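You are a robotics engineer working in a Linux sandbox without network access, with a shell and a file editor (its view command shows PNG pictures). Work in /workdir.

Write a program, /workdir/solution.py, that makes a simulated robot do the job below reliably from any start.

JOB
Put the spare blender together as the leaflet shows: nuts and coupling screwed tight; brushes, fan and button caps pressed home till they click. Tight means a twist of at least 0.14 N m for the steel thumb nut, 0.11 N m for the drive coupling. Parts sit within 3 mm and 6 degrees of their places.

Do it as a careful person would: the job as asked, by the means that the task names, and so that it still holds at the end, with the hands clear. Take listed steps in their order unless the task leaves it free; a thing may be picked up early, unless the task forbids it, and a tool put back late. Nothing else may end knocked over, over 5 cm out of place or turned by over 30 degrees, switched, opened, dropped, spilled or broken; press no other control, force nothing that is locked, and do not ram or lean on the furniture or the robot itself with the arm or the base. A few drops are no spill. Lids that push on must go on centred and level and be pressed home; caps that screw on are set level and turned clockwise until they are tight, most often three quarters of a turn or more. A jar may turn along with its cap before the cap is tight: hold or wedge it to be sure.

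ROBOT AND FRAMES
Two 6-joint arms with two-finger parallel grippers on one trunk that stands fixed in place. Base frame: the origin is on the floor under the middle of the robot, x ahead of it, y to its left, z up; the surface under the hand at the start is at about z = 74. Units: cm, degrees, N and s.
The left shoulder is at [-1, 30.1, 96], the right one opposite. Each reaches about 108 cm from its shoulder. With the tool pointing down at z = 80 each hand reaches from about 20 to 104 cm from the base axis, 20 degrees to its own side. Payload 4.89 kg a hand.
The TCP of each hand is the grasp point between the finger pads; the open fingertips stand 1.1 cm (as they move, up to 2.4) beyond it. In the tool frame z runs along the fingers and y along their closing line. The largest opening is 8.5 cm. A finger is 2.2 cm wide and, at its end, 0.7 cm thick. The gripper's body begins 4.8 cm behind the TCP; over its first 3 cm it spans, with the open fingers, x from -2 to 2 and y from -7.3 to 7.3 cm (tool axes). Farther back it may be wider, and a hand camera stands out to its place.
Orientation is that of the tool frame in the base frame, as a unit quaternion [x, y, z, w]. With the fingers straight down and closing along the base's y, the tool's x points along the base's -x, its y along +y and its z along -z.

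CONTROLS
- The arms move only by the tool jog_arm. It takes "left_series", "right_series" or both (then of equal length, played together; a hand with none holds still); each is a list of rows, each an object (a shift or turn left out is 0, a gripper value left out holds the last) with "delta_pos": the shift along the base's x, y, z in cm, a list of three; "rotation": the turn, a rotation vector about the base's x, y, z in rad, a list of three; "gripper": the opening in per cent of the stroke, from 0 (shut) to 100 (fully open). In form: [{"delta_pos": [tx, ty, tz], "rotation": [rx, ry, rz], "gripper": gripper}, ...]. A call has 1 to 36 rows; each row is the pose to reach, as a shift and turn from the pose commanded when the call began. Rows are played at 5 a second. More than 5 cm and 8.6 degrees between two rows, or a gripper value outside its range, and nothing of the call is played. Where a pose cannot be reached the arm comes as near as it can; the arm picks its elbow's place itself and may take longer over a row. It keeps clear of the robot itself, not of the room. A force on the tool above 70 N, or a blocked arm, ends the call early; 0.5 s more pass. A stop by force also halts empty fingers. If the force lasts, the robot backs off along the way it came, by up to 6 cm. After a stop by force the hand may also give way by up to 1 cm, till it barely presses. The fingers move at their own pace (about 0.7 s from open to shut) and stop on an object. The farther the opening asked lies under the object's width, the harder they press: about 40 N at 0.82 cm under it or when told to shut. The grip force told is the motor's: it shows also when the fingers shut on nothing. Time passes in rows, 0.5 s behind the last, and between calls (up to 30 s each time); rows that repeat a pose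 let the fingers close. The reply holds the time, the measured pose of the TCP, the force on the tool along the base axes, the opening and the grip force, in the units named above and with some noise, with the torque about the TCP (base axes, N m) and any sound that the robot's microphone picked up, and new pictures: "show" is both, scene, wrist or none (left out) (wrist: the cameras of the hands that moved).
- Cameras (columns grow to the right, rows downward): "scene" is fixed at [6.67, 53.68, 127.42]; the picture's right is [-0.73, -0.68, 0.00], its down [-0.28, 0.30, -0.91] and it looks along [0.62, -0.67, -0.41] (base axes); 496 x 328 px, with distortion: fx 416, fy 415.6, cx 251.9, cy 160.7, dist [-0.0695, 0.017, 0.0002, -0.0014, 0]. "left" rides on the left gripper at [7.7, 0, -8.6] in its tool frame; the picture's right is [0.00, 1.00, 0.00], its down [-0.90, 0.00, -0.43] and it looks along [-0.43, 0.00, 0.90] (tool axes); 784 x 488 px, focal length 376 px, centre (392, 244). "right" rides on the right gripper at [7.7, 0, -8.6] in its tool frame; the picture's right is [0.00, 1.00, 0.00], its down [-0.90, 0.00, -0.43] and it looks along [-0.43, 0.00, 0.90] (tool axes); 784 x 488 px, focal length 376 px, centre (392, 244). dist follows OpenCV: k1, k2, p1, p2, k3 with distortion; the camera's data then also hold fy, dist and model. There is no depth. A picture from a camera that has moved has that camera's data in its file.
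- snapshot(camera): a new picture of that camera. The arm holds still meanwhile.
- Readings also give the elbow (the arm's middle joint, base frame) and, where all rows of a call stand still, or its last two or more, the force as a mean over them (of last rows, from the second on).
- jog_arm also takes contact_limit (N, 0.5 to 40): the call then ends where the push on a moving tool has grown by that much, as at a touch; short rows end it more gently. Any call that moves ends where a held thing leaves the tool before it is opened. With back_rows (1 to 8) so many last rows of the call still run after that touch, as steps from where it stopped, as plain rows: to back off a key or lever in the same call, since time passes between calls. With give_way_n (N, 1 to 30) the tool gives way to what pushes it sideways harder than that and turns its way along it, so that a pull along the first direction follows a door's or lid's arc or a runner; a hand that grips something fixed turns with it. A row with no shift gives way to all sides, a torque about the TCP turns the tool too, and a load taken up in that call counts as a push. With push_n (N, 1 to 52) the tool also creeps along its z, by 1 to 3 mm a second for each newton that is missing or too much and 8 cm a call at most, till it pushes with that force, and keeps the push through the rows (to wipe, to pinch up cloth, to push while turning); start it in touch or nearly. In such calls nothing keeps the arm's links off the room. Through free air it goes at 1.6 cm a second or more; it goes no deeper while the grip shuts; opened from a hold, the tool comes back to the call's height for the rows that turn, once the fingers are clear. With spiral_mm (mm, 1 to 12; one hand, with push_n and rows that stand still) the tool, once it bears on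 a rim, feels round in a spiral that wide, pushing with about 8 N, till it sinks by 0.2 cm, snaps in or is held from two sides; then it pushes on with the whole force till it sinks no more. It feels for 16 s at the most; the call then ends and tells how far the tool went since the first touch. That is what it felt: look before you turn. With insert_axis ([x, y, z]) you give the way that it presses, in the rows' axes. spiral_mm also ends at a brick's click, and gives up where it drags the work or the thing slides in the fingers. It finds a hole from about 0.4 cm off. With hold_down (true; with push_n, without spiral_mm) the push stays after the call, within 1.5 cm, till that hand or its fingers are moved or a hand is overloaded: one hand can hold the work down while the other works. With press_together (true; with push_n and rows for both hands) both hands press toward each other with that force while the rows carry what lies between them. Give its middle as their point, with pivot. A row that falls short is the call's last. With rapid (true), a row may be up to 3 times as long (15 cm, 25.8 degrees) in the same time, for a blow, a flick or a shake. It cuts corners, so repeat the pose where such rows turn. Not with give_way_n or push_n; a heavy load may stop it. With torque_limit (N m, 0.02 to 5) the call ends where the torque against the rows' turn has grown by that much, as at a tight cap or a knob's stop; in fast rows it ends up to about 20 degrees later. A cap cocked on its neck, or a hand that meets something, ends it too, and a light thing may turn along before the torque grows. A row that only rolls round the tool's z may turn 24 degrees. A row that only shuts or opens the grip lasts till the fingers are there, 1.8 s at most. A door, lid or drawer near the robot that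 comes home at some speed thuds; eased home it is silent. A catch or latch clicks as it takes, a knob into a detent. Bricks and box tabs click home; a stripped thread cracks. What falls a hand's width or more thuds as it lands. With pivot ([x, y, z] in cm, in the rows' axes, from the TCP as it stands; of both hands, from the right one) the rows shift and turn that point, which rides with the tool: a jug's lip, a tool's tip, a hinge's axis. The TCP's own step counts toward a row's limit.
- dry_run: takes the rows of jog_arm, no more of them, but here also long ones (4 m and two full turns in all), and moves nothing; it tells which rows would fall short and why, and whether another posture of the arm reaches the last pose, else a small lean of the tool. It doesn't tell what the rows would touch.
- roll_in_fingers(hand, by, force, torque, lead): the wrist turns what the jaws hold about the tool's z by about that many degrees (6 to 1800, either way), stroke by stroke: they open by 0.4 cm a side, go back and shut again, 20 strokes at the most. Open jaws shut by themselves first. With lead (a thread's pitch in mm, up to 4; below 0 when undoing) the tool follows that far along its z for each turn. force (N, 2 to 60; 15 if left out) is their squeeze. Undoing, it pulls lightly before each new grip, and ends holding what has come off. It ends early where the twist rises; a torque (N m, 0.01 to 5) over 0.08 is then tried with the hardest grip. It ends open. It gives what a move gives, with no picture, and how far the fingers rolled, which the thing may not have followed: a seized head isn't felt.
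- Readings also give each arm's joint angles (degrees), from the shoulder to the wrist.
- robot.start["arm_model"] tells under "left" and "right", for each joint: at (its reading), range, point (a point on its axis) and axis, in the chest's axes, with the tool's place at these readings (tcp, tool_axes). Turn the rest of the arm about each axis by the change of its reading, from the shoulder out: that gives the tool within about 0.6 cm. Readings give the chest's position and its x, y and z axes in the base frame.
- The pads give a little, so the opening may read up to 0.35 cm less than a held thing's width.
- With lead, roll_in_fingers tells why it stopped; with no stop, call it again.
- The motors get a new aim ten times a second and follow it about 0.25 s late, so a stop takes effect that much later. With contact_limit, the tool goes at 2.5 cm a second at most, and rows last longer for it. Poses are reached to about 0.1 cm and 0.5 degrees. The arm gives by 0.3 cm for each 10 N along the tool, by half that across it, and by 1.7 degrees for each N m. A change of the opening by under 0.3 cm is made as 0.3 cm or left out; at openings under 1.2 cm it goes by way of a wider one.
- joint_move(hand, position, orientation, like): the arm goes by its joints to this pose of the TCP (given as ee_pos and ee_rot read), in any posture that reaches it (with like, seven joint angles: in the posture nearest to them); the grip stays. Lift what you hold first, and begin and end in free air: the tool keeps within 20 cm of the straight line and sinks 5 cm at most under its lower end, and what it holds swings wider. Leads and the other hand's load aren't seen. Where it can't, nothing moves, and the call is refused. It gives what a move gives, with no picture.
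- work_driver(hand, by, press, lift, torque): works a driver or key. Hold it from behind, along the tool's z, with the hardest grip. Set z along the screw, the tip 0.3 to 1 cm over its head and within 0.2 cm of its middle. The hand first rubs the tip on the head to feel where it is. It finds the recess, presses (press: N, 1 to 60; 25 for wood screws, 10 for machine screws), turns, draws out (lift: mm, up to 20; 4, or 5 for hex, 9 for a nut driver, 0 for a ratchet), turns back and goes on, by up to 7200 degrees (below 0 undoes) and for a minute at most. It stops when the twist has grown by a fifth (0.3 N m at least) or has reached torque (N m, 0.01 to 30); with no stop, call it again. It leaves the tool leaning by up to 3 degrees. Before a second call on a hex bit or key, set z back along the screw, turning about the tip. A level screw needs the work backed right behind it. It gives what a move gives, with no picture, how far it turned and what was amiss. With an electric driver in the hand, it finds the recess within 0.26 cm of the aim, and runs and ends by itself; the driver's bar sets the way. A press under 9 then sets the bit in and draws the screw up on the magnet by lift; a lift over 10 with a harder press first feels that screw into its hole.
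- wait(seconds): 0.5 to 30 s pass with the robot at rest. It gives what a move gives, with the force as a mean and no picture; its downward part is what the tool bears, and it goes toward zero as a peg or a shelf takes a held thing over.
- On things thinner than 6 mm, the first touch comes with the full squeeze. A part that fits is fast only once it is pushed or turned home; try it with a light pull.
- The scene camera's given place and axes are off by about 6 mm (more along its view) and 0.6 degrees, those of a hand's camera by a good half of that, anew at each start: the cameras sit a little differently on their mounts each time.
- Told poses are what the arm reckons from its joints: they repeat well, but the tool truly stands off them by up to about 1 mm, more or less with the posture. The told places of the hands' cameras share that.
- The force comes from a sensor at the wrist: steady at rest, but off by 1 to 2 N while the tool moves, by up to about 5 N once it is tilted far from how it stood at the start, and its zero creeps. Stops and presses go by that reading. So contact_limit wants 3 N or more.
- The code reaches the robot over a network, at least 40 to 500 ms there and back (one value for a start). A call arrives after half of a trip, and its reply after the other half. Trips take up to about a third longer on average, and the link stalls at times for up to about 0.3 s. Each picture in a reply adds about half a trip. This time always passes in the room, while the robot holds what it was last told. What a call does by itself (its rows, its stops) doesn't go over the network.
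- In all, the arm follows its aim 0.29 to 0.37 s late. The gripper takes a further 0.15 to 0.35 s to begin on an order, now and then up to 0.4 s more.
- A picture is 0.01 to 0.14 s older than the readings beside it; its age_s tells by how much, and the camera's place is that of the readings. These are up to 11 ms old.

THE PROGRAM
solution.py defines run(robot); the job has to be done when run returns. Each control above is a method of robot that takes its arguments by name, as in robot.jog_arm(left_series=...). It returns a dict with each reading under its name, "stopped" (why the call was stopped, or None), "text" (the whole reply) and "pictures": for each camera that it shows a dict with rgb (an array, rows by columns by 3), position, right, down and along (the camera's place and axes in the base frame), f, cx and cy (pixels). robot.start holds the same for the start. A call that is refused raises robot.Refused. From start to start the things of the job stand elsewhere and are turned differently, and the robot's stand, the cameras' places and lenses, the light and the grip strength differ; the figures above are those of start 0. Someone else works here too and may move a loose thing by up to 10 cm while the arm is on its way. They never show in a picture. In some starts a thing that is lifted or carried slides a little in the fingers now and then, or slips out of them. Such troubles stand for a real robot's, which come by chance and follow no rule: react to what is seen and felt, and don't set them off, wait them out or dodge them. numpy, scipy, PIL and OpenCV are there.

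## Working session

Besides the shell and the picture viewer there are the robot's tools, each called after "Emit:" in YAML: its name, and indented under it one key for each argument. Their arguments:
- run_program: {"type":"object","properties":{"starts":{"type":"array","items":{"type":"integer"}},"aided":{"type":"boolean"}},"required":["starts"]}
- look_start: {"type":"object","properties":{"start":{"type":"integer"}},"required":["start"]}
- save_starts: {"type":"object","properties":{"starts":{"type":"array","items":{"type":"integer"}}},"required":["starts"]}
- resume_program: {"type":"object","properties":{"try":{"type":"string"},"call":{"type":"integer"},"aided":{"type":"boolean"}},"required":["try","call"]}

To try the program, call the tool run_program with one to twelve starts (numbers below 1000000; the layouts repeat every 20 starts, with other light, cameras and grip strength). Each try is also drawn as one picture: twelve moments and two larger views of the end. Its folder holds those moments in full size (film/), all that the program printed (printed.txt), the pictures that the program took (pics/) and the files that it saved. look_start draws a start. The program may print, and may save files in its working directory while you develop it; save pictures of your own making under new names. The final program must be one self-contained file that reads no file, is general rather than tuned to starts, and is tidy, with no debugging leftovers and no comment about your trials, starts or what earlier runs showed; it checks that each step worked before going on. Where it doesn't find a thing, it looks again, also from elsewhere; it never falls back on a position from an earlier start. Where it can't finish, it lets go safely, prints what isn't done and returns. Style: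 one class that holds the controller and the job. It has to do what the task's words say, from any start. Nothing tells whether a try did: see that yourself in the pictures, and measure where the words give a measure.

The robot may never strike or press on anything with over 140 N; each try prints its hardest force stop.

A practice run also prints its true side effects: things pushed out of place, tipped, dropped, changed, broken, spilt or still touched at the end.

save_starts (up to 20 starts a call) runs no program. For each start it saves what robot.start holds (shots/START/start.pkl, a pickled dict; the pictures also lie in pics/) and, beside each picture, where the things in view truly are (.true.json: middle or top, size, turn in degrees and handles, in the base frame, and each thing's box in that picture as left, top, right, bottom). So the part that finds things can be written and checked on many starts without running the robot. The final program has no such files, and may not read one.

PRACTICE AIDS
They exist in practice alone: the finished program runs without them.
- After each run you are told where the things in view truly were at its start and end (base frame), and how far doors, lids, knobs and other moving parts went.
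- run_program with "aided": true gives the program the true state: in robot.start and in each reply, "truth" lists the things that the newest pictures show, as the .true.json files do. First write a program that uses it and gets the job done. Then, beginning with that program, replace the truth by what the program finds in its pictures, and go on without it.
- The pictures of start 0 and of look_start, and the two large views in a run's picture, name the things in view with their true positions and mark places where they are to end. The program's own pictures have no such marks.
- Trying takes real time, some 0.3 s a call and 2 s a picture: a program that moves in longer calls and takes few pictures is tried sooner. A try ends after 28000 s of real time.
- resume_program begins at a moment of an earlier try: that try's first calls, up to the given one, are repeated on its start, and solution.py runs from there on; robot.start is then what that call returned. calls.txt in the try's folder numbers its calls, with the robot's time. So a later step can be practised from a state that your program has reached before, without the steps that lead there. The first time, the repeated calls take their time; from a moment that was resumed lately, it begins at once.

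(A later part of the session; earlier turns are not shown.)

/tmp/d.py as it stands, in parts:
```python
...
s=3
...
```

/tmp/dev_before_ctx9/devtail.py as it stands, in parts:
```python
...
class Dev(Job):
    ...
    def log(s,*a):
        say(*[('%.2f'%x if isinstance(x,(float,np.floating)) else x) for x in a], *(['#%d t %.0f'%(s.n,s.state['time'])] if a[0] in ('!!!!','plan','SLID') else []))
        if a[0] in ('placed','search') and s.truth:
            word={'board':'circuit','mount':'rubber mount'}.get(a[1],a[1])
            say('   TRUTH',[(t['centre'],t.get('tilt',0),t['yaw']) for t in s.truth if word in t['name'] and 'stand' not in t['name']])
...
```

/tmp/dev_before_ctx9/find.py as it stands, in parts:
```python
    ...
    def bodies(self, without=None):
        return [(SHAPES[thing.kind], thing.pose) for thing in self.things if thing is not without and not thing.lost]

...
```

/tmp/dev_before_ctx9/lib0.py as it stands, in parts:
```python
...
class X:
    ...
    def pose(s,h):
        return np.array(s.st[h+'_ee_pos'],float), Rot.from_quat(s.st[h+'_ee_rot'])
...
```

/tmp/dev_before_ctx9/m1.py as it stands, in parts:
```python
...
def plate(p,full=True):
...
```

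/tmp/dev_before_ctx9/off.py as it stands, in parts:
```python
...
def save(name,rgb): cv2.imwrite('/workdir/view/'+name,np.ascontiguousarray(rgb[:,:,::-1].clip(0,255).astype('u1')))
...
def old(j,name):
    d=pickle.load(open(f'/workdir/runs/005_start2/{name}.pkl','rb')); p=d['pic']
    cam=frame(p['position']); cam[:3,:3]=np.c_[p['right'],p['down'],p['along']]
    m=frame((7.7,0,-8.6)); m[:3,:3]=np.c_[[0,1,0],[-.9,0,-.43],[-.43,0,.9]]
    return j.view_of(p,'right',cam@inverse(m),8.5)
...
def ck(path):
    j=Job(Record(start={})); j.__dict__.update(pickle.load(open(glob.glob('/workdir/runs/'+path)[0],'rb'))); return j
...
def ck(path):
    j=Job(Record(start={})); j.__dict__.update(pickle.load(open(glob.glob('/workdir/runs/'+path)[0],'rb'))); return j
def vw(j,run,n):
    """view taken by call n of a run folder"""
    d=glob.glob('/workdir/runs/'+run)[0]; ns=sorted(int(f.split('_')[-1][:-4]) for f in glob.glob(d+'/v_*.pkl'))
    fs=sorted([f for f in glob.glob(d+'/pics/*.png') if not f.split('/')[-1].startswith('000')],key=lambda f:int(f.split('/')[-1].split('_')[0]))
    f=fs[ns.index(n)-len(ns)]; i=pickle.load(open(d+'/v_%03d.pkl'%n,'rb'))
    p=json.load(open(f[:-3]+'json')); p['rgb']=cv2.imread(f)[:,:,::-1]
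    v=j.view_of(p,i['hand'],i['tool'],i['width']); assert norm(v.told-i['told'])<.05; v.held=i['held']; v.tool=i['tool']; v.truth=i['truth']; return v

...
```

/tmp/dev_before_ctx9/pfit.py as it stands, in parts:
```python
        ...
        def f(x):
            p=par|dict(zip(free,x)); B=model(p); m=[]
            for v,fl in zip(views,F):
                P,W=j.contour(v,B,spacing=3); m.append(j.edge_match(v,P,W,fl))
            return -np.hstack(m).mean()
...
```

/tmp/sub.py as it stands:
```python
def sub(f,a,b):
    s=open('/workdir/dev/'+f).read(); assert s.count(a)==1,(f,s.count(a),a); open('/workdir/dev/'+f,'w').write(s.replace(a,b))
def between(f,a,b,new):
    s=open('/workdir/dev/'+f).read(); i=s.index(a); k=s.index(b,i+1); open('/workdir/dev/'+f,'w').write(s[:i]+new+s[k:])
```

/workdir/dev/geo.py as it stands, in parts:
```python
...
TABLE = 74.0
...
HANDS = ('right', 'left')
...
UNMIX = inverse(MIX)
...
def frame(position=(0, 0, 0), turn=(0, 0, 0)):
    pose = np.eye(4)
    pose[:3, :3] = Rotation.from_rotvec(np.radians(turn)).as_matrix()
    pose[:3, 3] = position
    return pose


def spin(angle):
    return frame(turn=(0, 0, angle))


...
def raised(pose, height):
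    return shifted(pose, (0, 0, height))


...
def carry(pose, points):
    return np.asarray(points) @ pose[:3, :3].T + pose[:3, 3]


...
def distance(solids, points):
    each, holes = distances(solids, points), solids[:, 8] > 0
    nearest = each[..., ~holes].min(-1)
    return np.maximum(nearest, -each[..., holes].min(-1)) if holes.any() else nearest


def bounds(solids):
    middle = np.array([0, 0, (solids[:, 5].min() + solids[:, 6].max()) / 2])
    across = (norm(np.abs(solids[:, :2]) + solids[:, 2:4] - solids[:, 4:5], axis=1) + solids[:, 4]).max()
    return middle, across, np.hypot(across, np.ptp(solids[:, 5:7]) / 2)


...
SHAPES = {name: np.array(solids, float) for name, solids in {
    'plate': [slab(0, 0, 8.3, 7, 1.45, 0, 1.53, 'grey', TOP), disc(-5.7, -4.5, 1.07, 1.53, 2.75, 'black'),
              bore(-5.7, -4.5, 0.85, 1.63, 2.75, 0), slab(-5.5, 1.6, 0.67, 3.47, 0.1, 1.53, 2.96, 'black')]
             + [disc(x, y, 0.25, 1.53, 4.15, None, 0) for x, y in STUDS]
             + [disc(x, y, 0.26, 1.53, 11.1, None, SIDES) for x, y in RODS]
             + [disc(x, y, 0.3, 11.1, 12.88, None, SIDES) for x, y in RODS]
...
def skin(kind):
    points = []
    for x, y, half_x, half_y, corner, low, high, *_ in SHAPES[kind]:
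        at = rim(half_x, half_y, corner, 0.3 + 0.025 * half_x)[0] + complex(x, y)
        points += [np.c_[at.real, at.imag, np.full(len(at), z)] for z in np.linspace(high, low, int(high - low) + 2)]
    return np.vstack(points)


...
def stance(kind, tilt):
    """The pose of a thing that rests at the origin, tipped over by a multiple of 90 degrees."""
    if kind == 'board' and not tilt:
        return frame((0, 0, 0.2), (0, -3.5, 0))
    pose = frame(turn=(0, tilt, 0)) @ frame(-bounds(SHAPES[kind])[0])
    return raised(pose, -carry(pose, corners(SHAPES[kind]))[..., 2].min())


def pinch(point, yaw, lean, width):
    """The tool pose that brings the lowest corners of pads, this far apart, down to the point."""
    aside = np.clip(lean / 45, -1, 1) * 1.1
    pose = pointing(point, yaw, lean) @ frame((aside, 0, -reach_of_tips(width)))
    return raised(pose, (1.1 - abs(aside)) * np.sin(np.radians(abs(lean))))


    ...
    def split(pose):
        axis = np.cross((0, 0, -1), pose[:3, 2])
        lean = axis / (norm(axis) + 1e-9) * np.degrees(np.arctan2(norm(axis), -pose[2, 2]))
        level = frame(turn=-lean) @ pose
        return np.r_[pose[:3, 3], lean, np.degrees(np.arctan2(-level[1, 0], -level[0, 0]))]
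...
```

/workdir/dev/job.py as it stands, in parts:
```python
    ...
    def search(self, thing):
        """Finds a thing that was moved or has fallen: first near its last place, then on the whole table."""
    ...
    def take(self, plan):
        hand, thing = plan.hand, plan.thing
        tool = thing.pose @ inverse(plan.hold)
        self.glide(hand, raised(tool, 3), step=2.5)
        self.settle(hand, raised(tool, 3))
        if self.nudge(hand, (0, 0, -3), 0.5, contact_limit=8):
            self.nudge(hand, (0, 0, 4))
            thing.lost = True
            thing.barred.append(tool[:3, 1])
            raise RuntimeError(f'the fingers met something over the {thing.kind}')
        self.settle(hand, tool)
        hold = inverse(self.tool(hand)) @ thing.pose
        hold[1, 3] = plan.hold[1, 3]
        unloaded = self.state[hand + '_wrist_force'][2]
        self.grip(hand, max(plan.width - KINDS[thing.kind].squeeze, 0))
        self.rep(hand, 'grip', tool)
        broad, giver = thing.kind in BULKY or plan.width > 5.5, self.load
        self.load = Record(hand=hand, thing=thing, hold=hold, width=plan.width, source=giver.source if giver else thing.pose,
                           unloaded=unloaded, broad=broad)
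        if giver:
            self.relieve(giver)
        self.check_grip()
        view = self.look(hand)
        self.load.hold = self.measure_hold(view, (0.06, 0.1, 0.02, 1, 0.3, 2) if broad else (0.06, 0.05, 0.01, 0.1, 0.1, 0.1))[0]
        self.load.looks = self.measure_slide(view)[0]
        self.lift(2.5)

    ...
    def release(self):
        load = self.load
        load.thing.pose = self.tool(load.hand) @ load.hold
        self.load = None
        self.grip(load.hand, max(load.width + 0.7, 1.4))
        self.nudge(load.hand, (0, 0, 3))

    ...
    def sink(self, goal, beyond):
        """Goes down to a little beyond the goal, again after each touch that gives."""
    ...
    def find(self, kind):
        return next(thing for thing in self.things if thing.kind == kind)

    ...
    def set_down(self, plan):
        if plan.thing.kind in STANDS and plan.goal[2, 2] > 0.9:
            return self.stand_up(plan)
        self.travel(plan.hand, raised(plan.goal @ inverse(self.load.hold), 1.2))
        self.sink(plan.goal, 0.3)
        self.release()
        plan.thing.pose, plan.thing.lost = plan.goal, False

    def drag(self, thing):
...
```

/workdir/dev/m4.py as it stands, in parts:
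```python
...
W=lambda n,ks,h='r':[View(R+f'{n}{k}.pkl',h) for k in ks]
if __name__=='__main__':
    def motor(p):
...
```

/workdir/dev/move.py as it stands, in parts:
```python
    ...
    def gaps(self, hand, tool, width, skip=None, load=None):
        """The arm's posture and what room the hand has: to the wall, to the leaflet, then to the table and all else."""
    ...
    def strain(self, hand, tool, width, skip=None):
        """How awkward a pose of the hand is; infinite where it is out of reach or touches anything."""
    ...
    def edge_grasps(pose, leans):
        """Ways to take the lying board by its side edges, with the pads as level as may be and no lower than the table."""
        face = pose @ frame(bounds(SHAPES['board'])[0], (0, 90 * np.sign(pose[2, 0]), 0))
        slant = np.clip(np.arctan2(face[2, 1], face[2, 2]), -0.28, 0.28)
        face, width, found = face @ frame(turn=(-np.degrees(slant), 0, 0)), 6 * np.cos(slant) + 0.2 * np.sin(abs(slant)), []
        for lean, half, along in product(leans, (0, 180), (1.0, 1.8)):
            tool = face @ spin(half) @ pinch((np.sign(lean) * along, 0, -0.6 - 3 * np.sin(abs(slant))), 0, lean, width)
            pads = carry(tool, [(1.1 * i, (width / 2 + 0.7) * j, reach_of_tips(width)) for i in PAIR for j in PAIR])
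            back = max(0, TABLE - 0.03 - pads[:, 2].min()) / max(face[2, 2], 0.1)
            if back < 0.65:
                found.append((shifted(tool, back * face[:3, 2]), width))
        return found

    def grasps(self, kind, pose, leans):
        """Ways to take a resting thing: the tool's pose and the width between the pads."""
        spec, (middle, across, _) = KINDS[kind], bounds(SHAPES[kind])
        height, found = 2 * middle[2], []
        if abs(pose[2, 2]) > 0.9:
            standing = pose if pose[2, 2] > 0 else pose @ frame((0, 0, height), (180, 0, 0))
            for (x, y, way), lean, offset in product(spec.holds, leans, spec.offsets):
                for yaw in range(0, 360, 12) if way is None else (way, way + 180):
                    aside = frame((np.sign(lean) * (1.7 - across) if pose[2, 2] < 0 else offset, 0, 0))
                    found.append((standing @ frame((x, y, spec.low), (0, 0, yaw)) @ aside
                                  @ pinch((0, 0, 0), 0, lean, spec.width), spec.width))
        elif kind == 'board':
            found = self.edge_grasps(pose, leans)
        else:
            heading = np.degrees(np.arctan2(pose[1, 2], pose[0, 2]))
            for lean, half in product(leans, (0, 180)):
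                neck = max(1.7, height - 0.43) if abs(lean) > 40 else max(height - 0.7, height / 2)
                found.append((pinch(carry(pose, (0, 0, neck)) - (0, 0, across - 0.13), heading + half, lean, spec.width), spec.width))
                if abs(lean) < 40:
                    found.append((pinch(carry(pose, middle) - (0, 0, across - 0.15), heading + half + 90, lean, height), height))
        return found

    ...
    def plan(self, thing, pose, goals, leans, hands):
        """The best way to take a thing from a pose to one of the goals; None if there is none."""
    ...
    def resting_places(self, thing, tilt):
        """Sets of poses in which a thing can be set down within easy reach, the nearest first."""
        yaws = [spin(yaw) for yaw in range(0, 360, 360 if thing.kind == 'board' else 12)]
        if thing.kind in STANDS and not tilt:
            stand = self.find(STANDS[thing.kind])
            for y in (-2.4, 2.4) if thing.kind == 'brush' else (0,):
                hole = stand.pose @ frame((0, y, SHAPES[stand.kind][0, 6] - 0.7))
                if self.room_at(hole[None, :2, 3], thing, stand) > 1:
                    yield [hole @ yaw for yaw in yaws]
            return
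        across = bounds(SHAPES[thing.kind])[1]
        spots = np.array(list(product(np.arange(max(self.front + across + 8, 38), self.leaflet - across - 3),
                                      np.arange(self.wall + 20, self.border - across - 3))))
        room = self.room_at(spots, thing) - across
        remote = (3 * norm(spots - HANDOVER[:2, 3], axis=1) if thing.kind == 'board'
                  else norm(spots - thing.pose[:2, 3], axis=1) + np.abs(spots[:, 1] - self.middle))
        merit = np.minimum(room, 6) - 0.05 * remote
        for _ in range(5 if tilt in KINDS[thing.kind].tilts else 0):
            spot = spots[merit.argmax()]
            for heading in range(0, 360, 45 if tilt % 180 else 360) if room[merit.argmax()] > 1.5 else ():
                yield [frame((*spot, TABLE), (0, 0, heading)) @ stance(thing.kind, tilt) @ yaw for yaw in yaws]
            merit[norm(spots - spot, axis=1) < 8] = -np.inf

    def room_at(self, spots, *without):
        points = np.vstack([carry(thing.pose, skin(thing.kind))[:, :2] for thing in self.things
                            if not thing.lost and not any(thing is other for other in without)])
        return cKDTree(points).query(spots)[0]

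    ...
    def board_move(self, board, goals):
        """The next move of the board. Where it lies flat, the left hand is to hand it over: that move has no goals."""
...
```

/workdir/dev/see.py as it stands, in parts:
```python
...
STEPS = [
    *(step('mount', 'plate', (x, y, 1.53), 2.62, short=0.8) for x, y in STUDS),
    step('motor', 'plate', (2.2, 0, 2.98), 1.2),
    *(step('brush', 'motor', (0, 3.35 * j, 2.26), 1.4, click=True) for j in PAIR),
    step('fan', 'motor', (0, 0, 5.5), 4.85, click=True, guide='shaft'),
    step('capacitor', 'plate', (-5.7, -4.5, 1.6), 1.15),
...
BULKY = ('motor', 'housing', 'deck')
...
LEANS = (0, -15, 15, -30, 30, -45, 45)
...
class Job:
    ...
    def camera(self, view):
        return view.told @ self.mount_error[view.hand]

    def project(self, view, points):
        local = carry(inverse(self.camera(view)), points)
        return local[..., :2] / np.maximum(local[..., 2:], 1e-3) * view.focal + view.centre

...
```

```bash
cd /workdir; for d in runs/021_* runs/023_* runs/020_*; do echo -n "$d: "; awk '/^#### step/{k=$4} /left the tool/{printf "%s(out) ",k} /^SLID/{printf "%s(slid) ",k} /LOST/{printf "%s(LOST) ",k}' $d/log.txt; echo; done; for d in runs/032_* runs/028_*; do echo -n "$d: "; awk '/^#### step/{k=$4} /left the tool/{printf "%s(out %s) ",k,$1} /^SLID/{printf "%s(slid) ",k}' $d/log.txt; echo; done
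cat > /tmp/a.py <<'E'
exec(open('/workdir/dev/off.py').read())
tiles=[]
for run,c,n,p in [('032_start41',637,None,(73,-1,75)),('032_start45',127,None,(78.8,-25.7,75)),('032_start47',68,None,(77.2,-6.3,75)),('032_start47',478,None,(82.4,-4.6,77))]:
    j=ck(run+'/ck_%d.pkl'%c); ns=sorted(int(f.split('_')[-1][:-4]) for f in glob.glob('/workdir/runs/'+run+'/v_*.pkl')); row=[]
    for n in [n for n in ns if n>c][:4]:
        v=vw(j,run,n); u=j.project(v,np.array(p)).astype(int).clip(0,(783,487)); im=np.pad((v.mixed@UNMIX).clip(0,255),((130,130),(130,130),(0,0)))
        t=cv2.resize(im[u[1]:u[1]+260,u[0]:u[0]+260],None,fx=1.5,fy=1.5,interpolation=cv2.INTER_CUBIC); d=j.camera(v)[:3,3]-p
        cv2.putText(t,'%s %d %s'%(run[-2:],n,d.round(0)),(2,15),0,.5,(255,255,255),1); row.append(t)
    tiles.append(np.hstack(row))
save('a.png',np.vstack(tiles))
E
python3 /tmp/a.py
```

```text
runs/021_start25: motor(slid) capacitor(slid) board(slid) nut(slid) 
runs/021_start26: brush(slid) brush(slid) 
runs/021_start27: mount(slid) brush(slid) brush(slid) capacitor(slid) blue(slid) 
runs/021_start28: mount(LOST) motor(slid) 
runs/021_start29: brush(slid) brush(slid) 
runs/021_start30: brush(slid) housing(slid) 
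runs/021_start31: brush(slid) fan(slid) capacitor(slid) 
runs/021_start32: mount(slid) motor(slid) yellow(slid) red(slid) red(slid) 
runs/023_start40: board(out) board(slid) 
runs/023_start53: mount(slid) brush(slid) nut(slid) red(slid) 
runs/023_start54: brush(slid) board(slid) seal(out) 
runs/023_start55: coupling(slid) green(LOST) 
runs/023_start56: brush(slid) brush(slid) brush(slid) yellow(slid) 
runs/023_start57: fan(out) capacitor(out) nut(out) nut(out) seal(out) 
runs/023_start58: fan(out) board(out) board(slid) 
runs/023_start59: mount(LOST) fan(out) board(out) seal(out) 
runs/020_start20: 
runs/020_start21: mount(slid) motor(out) motor(LOST) brush(slid) 
runs/020_start23: motor(slid) 
runs/020_start24: 
runs/032_start41: nut(out #549) 
runs/032_start42: 
runs/032_start43: board(out #63) board(out #287) 
runs/032_start44: 
runs/032_start45: board(out #58) 
runs/032_start46: 
runs/032_start47: 
runs/032_start48: 
runs/028_start41: red(out #92) 
runs/028_start42: 
runs/028_start43: 
runs/028_start44: 
runs/028_start45: 
runs/028_start46: 
runs/028_start47: 
runs/028_start48: 
```

View /workdir/view/a.png

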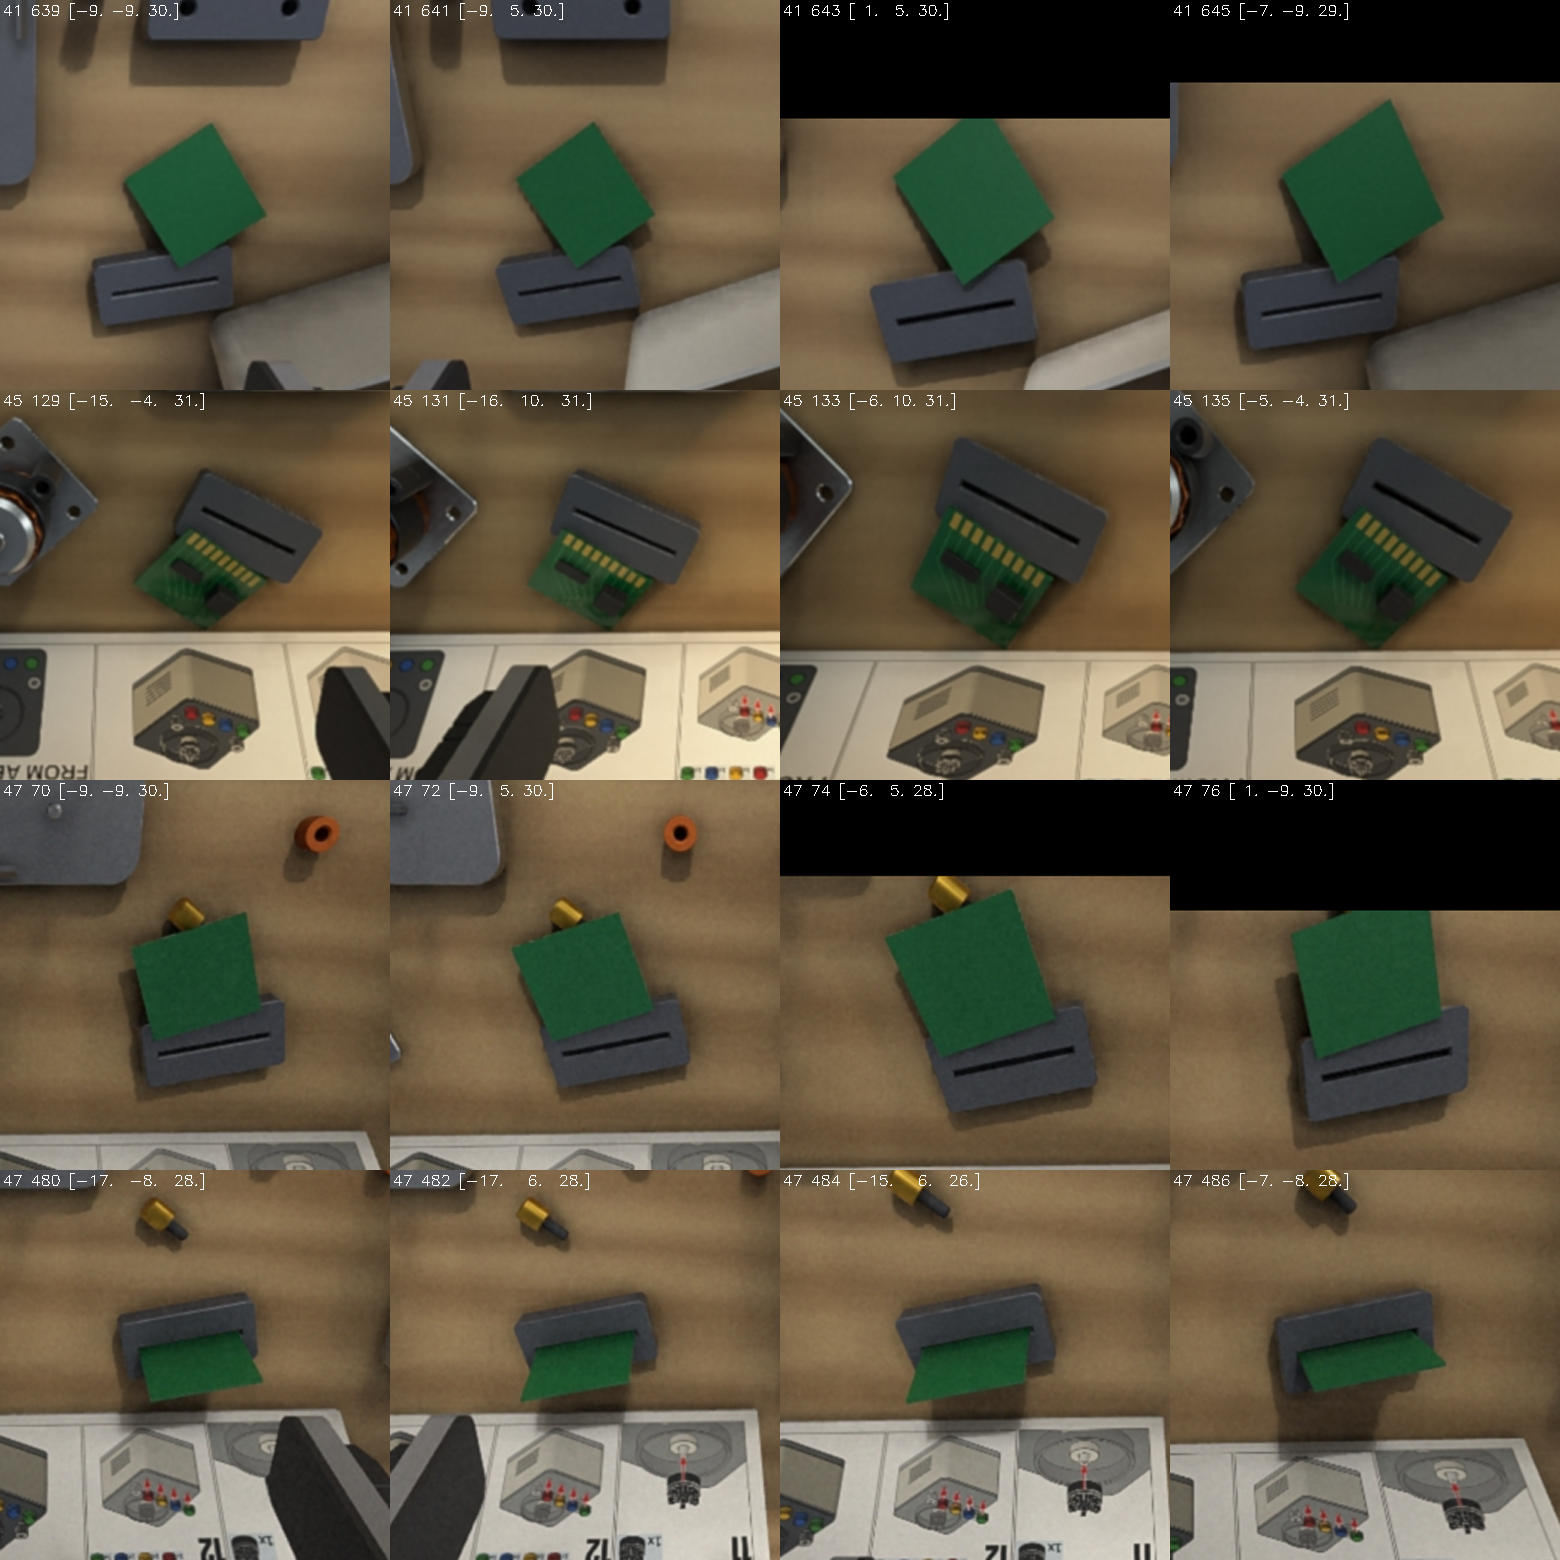

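```bash
cd /workdir; cat > /tmp/fall.py <<'E'
exec(open('/workdir/dev/off.py').read())
import re
Job.log=lambda s,*a: None
def state(d):
    L=open(d+'/log.txt').read(); c=int(re.search(r'== checkpoint (\d+)[^\n]*\n#### step 9',L).group(1))
    j=ck(d.split('/')[-1]+'/ck_%d.pkl'%c); return j
def falls(j,rng):
    h=j.find('holder').pose; b=j.find('board')
    h=frame(h[:3,3],(0,0,np.degrees(np.arctan2(b.pose[1,0],b.pose[0,0]))))
    out=[]
    for name,side in (('front',-1),('back',1)):
        for k in range(3):
            over=rng.uniform(0.4,1.6); a=np.degrees(np.arctan2(1.3,5.5-over))
            p=h@frame((side*(2-over),rng.uniform(-2,2),1.3+.1+over*np.tan(np.radians(a))),(0,0,rng.uniform(-12,12)))@frame(turn=(0,side*(90+a),0))
            out.append((name,p))
    for k in range(2):
        for _ in range(50):
            c=h[:2,3]+rng.uniform(-12,5,2)*(1,1)
            p=frame((*c,74.87),(0,0,rng.uniform(0,360)))@frame(turn=(0,270,0))@frame(turn=(0,0,-14.8))@frame((0,0,-2.75))
            if j.room_at(c[None],b)[0]>3.8 and all(distance(s[:1],carry(inverse(q),np.r_[c,74.5]))>0 for s,q in j.bodies(b)): out.append(('flat',p)); break
    return out
if __name__=='__main__':
  rng=np.random.default_rng(0); tot={}
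  for d in sorted(glob.glob('/workdir/runs/02[13]_*'))[int(sys.argv[1])::2]:
    try: j=state(d)
    except Exception as e: print(d,e); continue
    b=j.find('board'); row=[]; t0=time.time()
    seat=j.plate.pose@STEPS[9].seat
    for name,p in falls(j,rng):
        b.pose=p; pl=j.board_move(b,[seat]); row.append(name[:2]+':'+('-' if not pl else pl.hand[0]+('H' if not pl.goals else 'r')+'%.0f'%pl.strain))
        tot.setdefault(name,[]).append(bool(pl))
    print(d[-7:],row,'%.0fs'%(time.time()-t0),flush=True)
  print({k:(sum(v),len(v)) for k,v in tot.items()})
E
(python3 /tmp/fall.py 0 > /tmp/f0.txt 2>&1 &) ; python3 /tmp/fall.py 1; sleep 20; cat /tmp/f0.txt
```

```text
/workdir/runs/021_start26 'NoneType' object has no attribute 'group'
start28 ['fr:rr5', 'fr:lH18', 'fr:lH19', 'ba:-', 'ba:-', 'ba:-', 'fl:lH12', 'fl:-'] 11s
start30 ['fr:-', 'fr:rr2', 'fr:rr8', 'ba:-', 'ba:-', 'ba:-', 'fl:-', 'fl:-'] 17s
start32 ['fr:lH11', 'fr:rr7', 'fr:lH14', 'ba:-', 'ba:-', 'ba:-', 'fl:-', 'fl:-'] 14s
start53 ['fr:rr6', 'fr:rr7', 'fr:rr7', 'ba:-', 'ba:-', 'ba:-', 'fl:-', 'fl:-'] 18s
start55 ['fr:rr6', 'fr:lH10', 'fr:lr19', 'ba:-', 'ba:-', 'ba:-', 'fl:lH7', 'fl:-'] 15s
start57 ['fr:lH11', 'fr:lH19', 'fr:lH10', 'ba:-', 'ba:-', 'ba:-', 'fl:-', 'fl:-'] 13s
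start59 ['fr:rr8', 'fr:lH15', 'fr:rr6', 'ba:-', 'ba:-', 'ba:-', 'fl:-', 'fl:-'] 21s
{'front': (20, 21), 'back': (0, 21), 'flat': (2, 14)}
start25 ['fr:rr10', 'fr:lH18', 'fr:lH18', 'ba:-', 'ba:-', 'ba:-', 'fl:-', 'fl:-'] 18s
start27 ['fr:rr7', 'fr:lH21', 'fr:lH12', 'ba:-', 'ba:-', 'ba:-', 'fl:-', 'fl:lH6'] 12s
start29 ['fr:rr11', 'fr:rr12', 'fr:rr4', 'ba:-', 'ba:-', 'ba:-', 'fl:lH17', 'fl:-'] 8s
start31 ['fr:rr6', 'fr:rr7', 'fr:lH11', 'ba:-', 'ba:-', 'ba:-', 'fl:-', 'fl:-'] 18s
start40 ['fr:rr7', 'fr:rr7', 'fr:rr8', 'ba:-', 'ba:-', 'ba:-', 'fl:-', 'fl:-'] 14s
start54 ['fr:rr6', 'fr:rr5', 'fr:-', 'ba:-', 'ba:-', 'ba:-', 'fl:lH9', 'fl:-'] 22s
start56 ['fr:rr5', 'fr:rr7', 'fr:rr7', 'ba:-', 'ba:-', 'ba:-', 'fl:-', 'fl:-'] 15s
start58 ['fr:lH9', 'fr:lH12', 'fr:rr6', 'ba:-', 'ba:-', 'ba:-', 'fl:-', 'fl:-'] 17s
{'front': (23, 24), 'back': (0, 24), 'flat': (3, 16)}
```

```bash
cd /workdir; cat > /tmp/a.py <<'E'
__name__='x'
exec(open('/tmp/fall.py').read())
rng=np.random.default_rng(0)
for d in sorted(glob.glob('/workdir/runs/023_*'))[:3]:
    j=state(d); b=j.find('board'); print(d, 'holder',j.find('holder').pose[:2,3],'plate',j.plate.pose[:2,3],'leaflet',j.leaflet)
    for name,p in falls(j,rng)[3:]:
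        b.pose=p; g=j.grasps('board',p,LEANS)
        print(name,carry(p,(0,0,2.75)),p[:3,0],len(g),[sum(np.isfinite(j.strain(h,t,w+1.4,b)) for t,w in g) for h in HANDS])
        gs=[(j.gaps('right',t,w+1.4,b)[1]) for t,w in g]
        if gs:
            best=max(gs,key=lambda x:x.min()); print('    best gaps',best[:4],best[4:].min(initial=9))
        pl=list(j.resting_places(b,270 if p[2,0]>0 else 90)); print('    places',len(pl),sum(bool(j.plan(b,x[0],x,(0,),['left'])) for x in pl), pl[0][0][:3,0])
E
python3 /tmp/a.py
```

```text
/workdir/runs/023_start40 holder [ 90.08 -12.04] plate [ 73.98 -22.06] leaflet 97.0
back [ 93.1  -11.26  75.04] [-0.31  0.06 -0.95] 28 [np.int64(6), np.int64(4)]
    best gaps [24.04  0.23  1.47 25.32] 0.1772011027663037
    places 40 40 [ 0.  0. -1.]
back [ 93.29 -13.59  75.02] [-0.3  -0.04 -0.95] 28 [np.int64(2), np.int64(0)]
    best gaps [22.45  3.97  1.29 28.27] 0.3978222767619654
    places 40 40 [ 0.  0. -1.]
back [ 94.09 -10.46  74.85] [-0.26 -0.01 -0.97] 28 [np.int64(1), np.int64(0)]
    best gaps [24.29  2.58  0.94 24.93] 0.5450436655588833
    places 40 40 [ 0.  0. -1.]
flat [ 93.21 -20.18  74.87] [-0.18  0.18  0.97] 28 [np.int64(10), np.int64(0)]
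    best gaps [17.36  0.83  0.29 36.84] 0.6673044715891177
    places 40 40 [-0.  0.  1.]
flat [ 91.62 -20.12  74.87] [ 0.08 -0.24  0.97] 28 [np.int64(0), np.int64(0)]
    best gaps [17.87  4.45  0.25 35.63] 0.036936998182109826
    places 40 40 [-0.  0.  1.]
/workdir/runs/023_start53 holder [84.21 -5.99] plate [ 68.82 -17.31] leaflet 92.5
back [88.01 -4.17 74.83] [-0.23 -0.1  -0.97] 28 [np.int64(4), np.int64(8)]
    best gaps [20.58  2.67  0.91 23.82] 0.46446553123062667
    places 40 40 [ 0.  0. -1.]
back [87.47 -3.44 74.9 ] [-0.27 -0.06 -0.96] 28 [np.int64(1), np.int64(4)]
    best gaps [21.54  3.8   1.02 22.71] 0.18155250629699982
    places 40 40 [ 0.  0. -1.]
back [87.6  -4.22 74.9 ] [-0.25 -0.11 -0.96] 28 [np.int64(4), np.int64(8)]
    best gaps [20.53  2.95  1.01 23.92] 0.3971526089704638
    places 40 40 [ 0.  0. -1.]
flat [ 88.06 -16.04  74.87] [-0.25  0.03  0.97] 28 [np.int64(2), np.int64(0)]
    best gaps [12.46  0.11  0.29 40.66] 5.379494896424502
    places 40 40 [-0.  0.  1.]
flat [74.74 -1.46 74.87] [-0.16 -0.2   0.97] 28 [np.int64(15), np.int64(8)]
    best gaps [22.8  12.56  0.31 19.99] 0.9268179475145535
    places 40 40 [-0.  0.  1.]
/workdir/runs/023_start54 holder [ 76.99 -14.39] plate [ 59.04 -22.13] leaflet 82.75
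back [ 80.91 -12.53  74.82] [-0.24 -0.06 -0.97] 28 [np.int64(2), np.int64(6)]
    best gaps [23.55  0.85  0.89 27.29] 0.7222475552036249
    places 40 40 [ 0.  0. -1.]
back [ 81.01 -13.24  74.82] [-0.25  0.   -0.97] 28 [np.int64(0), np.int64(0)]
    best gaps [24.05  2.43  1.09 27.77] 0.03878603452411267
    places 40 40 [ 0.  0. -1.]
back [ 80.1  -13.24  74.98] [-0.28 -0.11 -0.96] 28 [np.int64(1), np.int64(0)]
    best gaps [23.68  1.84  1.41 28.11] 0.1526762197263259
    places 40 40 [ 0.  0. -1.]
flat [ 80.08 -22.55  74.87] [ 0.18 -0.18  0.97] 28 [np.int64(8), np.int64(0)]
    best gaps [16.08  0.33  0.29 39.91] 1.0443179405065564
    places 40 40 [-0.  0.  1.]
flat [ 81.03 -24.23  74.87] [-0.19 -0.17  0.97] 28 [np.int64(0), np.int64(0)]
    best gaps [24.17 -0.52  0.25 29.2 ] 2.127714228657869
    places 40 40 [-0.  0.  1.]
```

```bash
cd /workdir; cat > /tmp/e.py <<'E'
exec(open('/tmp/sub.py').read())
sub('move.py',"""        elif kind == 'board':
            found = self.edge_grasps(pose, leans)
""","""        elif kind == 'board' and pose[2, 0] > 0:
            found = self.edge_grasps(pose, leans)
        elif kind == 'board':
            for lean, half in product(leans, (0, 180)):
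                block = pose @ frame((-0.35, 1.58, 2.6 if lean else 2.15), (0, -90, 0))
                found.append((block @ spin(half) @ pinch((0, 0, 0), 0, lean, 1.6), 1.6))
""")
sub('move.py','''"""Ways to take the lying board by its side edges, with the pads as level as may be and no lower than the table."""
        face = pose @ frame(bounds(SHAPES['board'])[0], (0, 90 * np.sign(pose[2, 0]), 0))''','''"""Ways to take the board by its side edges when it lies back up: the pads level and no lower than the table."""
        face = pose @ frame(bounds(SHAPES['board'])[0], (0, 90, 0))''')
sub('move.py',"""                yield [frame((*spot, TABLE), (0, 0, heading)) @ stance(thing.kind, tilt) @ yaw for yaw in yaws]
""","""                yield [frame((*spot, floor), (0, 0, heading)) @ stance(thing.kind, tilt) @ yaw for yaw in yaws]
""")
sub('move.py',"""        merit = np.minimum(room, 6) - 0.05 * remote
""","""        merit, floor = np.minimum(room, 6) - 0.05 * remote, TABLE + 1.4 * (tilt == 270)
""")
sub('job.py',"""        self.sink(plan.goal, 0.3)
        self.release()
        plan.thing.pose, plan.thing.lost = plan.goal, False
""","""        rest = raised(plan.goal, min(0, TABLE - carry(plan.goal, skin(plan.thing.kind))[:, 2].min()))
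        self.sink(rest, 0.3)
        self.release()
        plan.thing.pose, plan.thing.lost = rest, False
""")
sub('job.py',"thing.kind in BULKY or plan.width > 5.5, self.load","thing.kind in BULKY or thing.kind == 'board' and plan.width > 1, self.load")
E
python3 /tmp/e.py; sed -i 's/range(3):/range(4):/; s/for k in range(2):/for k in range(4):/; s/c=h\[:2,3\]+rng.uniform(-12,5,2)\*(1,1)/c=h[:2,3]+(rng.uniform(-14,1),rng.uniform(-9,9))/' /tmp/fall.py; (python3 /tmp/fall.py 0 > /tmp/f0.txt 2>&1 &) ; python3 /tmp/fall.py 1; sleep 10; cat /tmp/f0.txt
```

```text
/workdir/runs/021_start26 'NoneType' object has no attribute 'group'
start28 ['fr:rr5', 'fr:lH18', 'fr:lH19', 'fr:lH21', 'ba:rr5', 'ba:rr2', 'ba:rr2', 'ba:rr2', 'fl:-', 'fl:lH7', 'fl:lH8', 'fl:rr10'] 6s
start30 ['fr:-', 'fr:rr9', 'fr:-', 'fr:rr8', 'ba:rr2', 'ba:rr2', 'ba:rr5', 'ba:rr3', 'fl:rr2', 'fl:lH11', 'fl:rr2'] 11s
start32 ['fr:-', 'fr:lH8', 'fr:lH17', 'fr:lH17', 'ba:rr3', 'ba:rr3', 'ba:rr2', 'ba:rr3', 'fl:-', 'fl:-', 'fl:-', 'fl:lH12'] 23s
start53 ['fr:lH15', 'fr:lH10', 'fr:rr6', 'fr:rr9', 'ba:rr6', 'ba:rr2', 'ba:rr2', 'ba:rr2', 'fl:lH7', 'fl:-', 'fl:lH8', 'fl:lH9'] 8s
start55 ['fr:rr8', 'fr:lH9', 'fr:lH10', 'fr:lH18', 'ba:rr8', 'ba:rr8', 'ba:rr9', 'ba:rr5', 'fl:-', 'fl:rr4', 'fl:rr3', 'fl:lH6'] 7s
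start57 ['fr:rr7', 'fr:lH9', 'fr:lH11', 'fr:lH9', 'ba:rr2', 'ba:rr3', 'ba:rr2', 'ba:rr3', 'fl:lH17', 'fl:lH6', 'fl:lH9', 'fl:-'] 4s
start59 ['fr:rr8', 'fr:lH11', 'fr:lH13', 'fr:lH19', 'ba:rr1', 'ba:rr1', 'ba:rr2', 'ba:rr4', 'fl:rr2', 'fl:lH6', 'fl:rr4', 'fl:lH6'] 1s
{'front': (25, 28), 'back': (28, 28), 'flat': (20, 27)}
start25 ['fr:rr9', 'fr:lH18', 'fr:lH18', 'fr:lH11', 'ba:rr4', 'ba:rr2', 'ba:rr2', 'ba:rr1', 'fl:rr14', 'fl:lH9', 'fl:lH8', 'fl:rr12'] 1s
start27 ['fr:rr6', 'fr:lH9', 'fr:lr12', 'fr:lH13', 'ba:rr2', 'ba:rr2', 'ba:rr5', 'ba:rr3', 'fl:-', 'fl:rr8', 'fl:lH13', 'fl:lr22'] 7s
start29 ['fr:rr8', 'fr:rr8', 'fr:rr5', 'fr:-', 'ba:rr3', 'ba:rr2', 'ba:rr4', 'ba:rr4', 'fl:lH8', 'fl:rr1', 'fl:-', 'fl:rr9'] 12s
start31 ['fr:rr7', 'fr:lH12', 'fr:lH13', 'fr:rr7', 'ba:rr2', 'ba:rr2', 'ba:rr5', 'ba:rr1', 'fl:rr2', 'fl:rr3', 'fl:lH15', 'fl:lH18'] 1s
start40 ['fr:rr7', 'fr:lH21', 'fr:rr3', 'fr:lH12', 'ba:rr3', 'ba:rr3', 'ba:rr4', 'ba:rr2', 'fl:rr8', 'fl:-', 'fl:lr19', 'fl:rr5'] 8s
start54 ['fr:rr7', 'fr:lH17', 'fr:lH18', 'fr:lH13', 'ba:rr2', 'ba:rr3', 'ba:rr2', 'ba:rr2', 'fl:-', 'fl:lH18', 'fl:rr2', 'fl:-'] 15s
start56 ['fr:rr7', 'fr:rr5', 'fr:rr4', 'fr:rr8', 'ba:rr2', 'ba:rr3', 'ba:rr2', 'ba:rr2', 'fl:rr4', 'fl:rr8'] 2s
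start58 ['fr:lH15', 'fr:lH22', 'fr:rr7', 'fr:lH12', 'ba:rr4', 'ba:rr2', 'ba:rr2', 'ba:rr3', 'fl:rr1', 'fl:lH11', 'fl:lH10', 'fl:rr5'] 1s
{'front': (31, 32), 'back': (32, 32), 'flat': (25, 30)}
```

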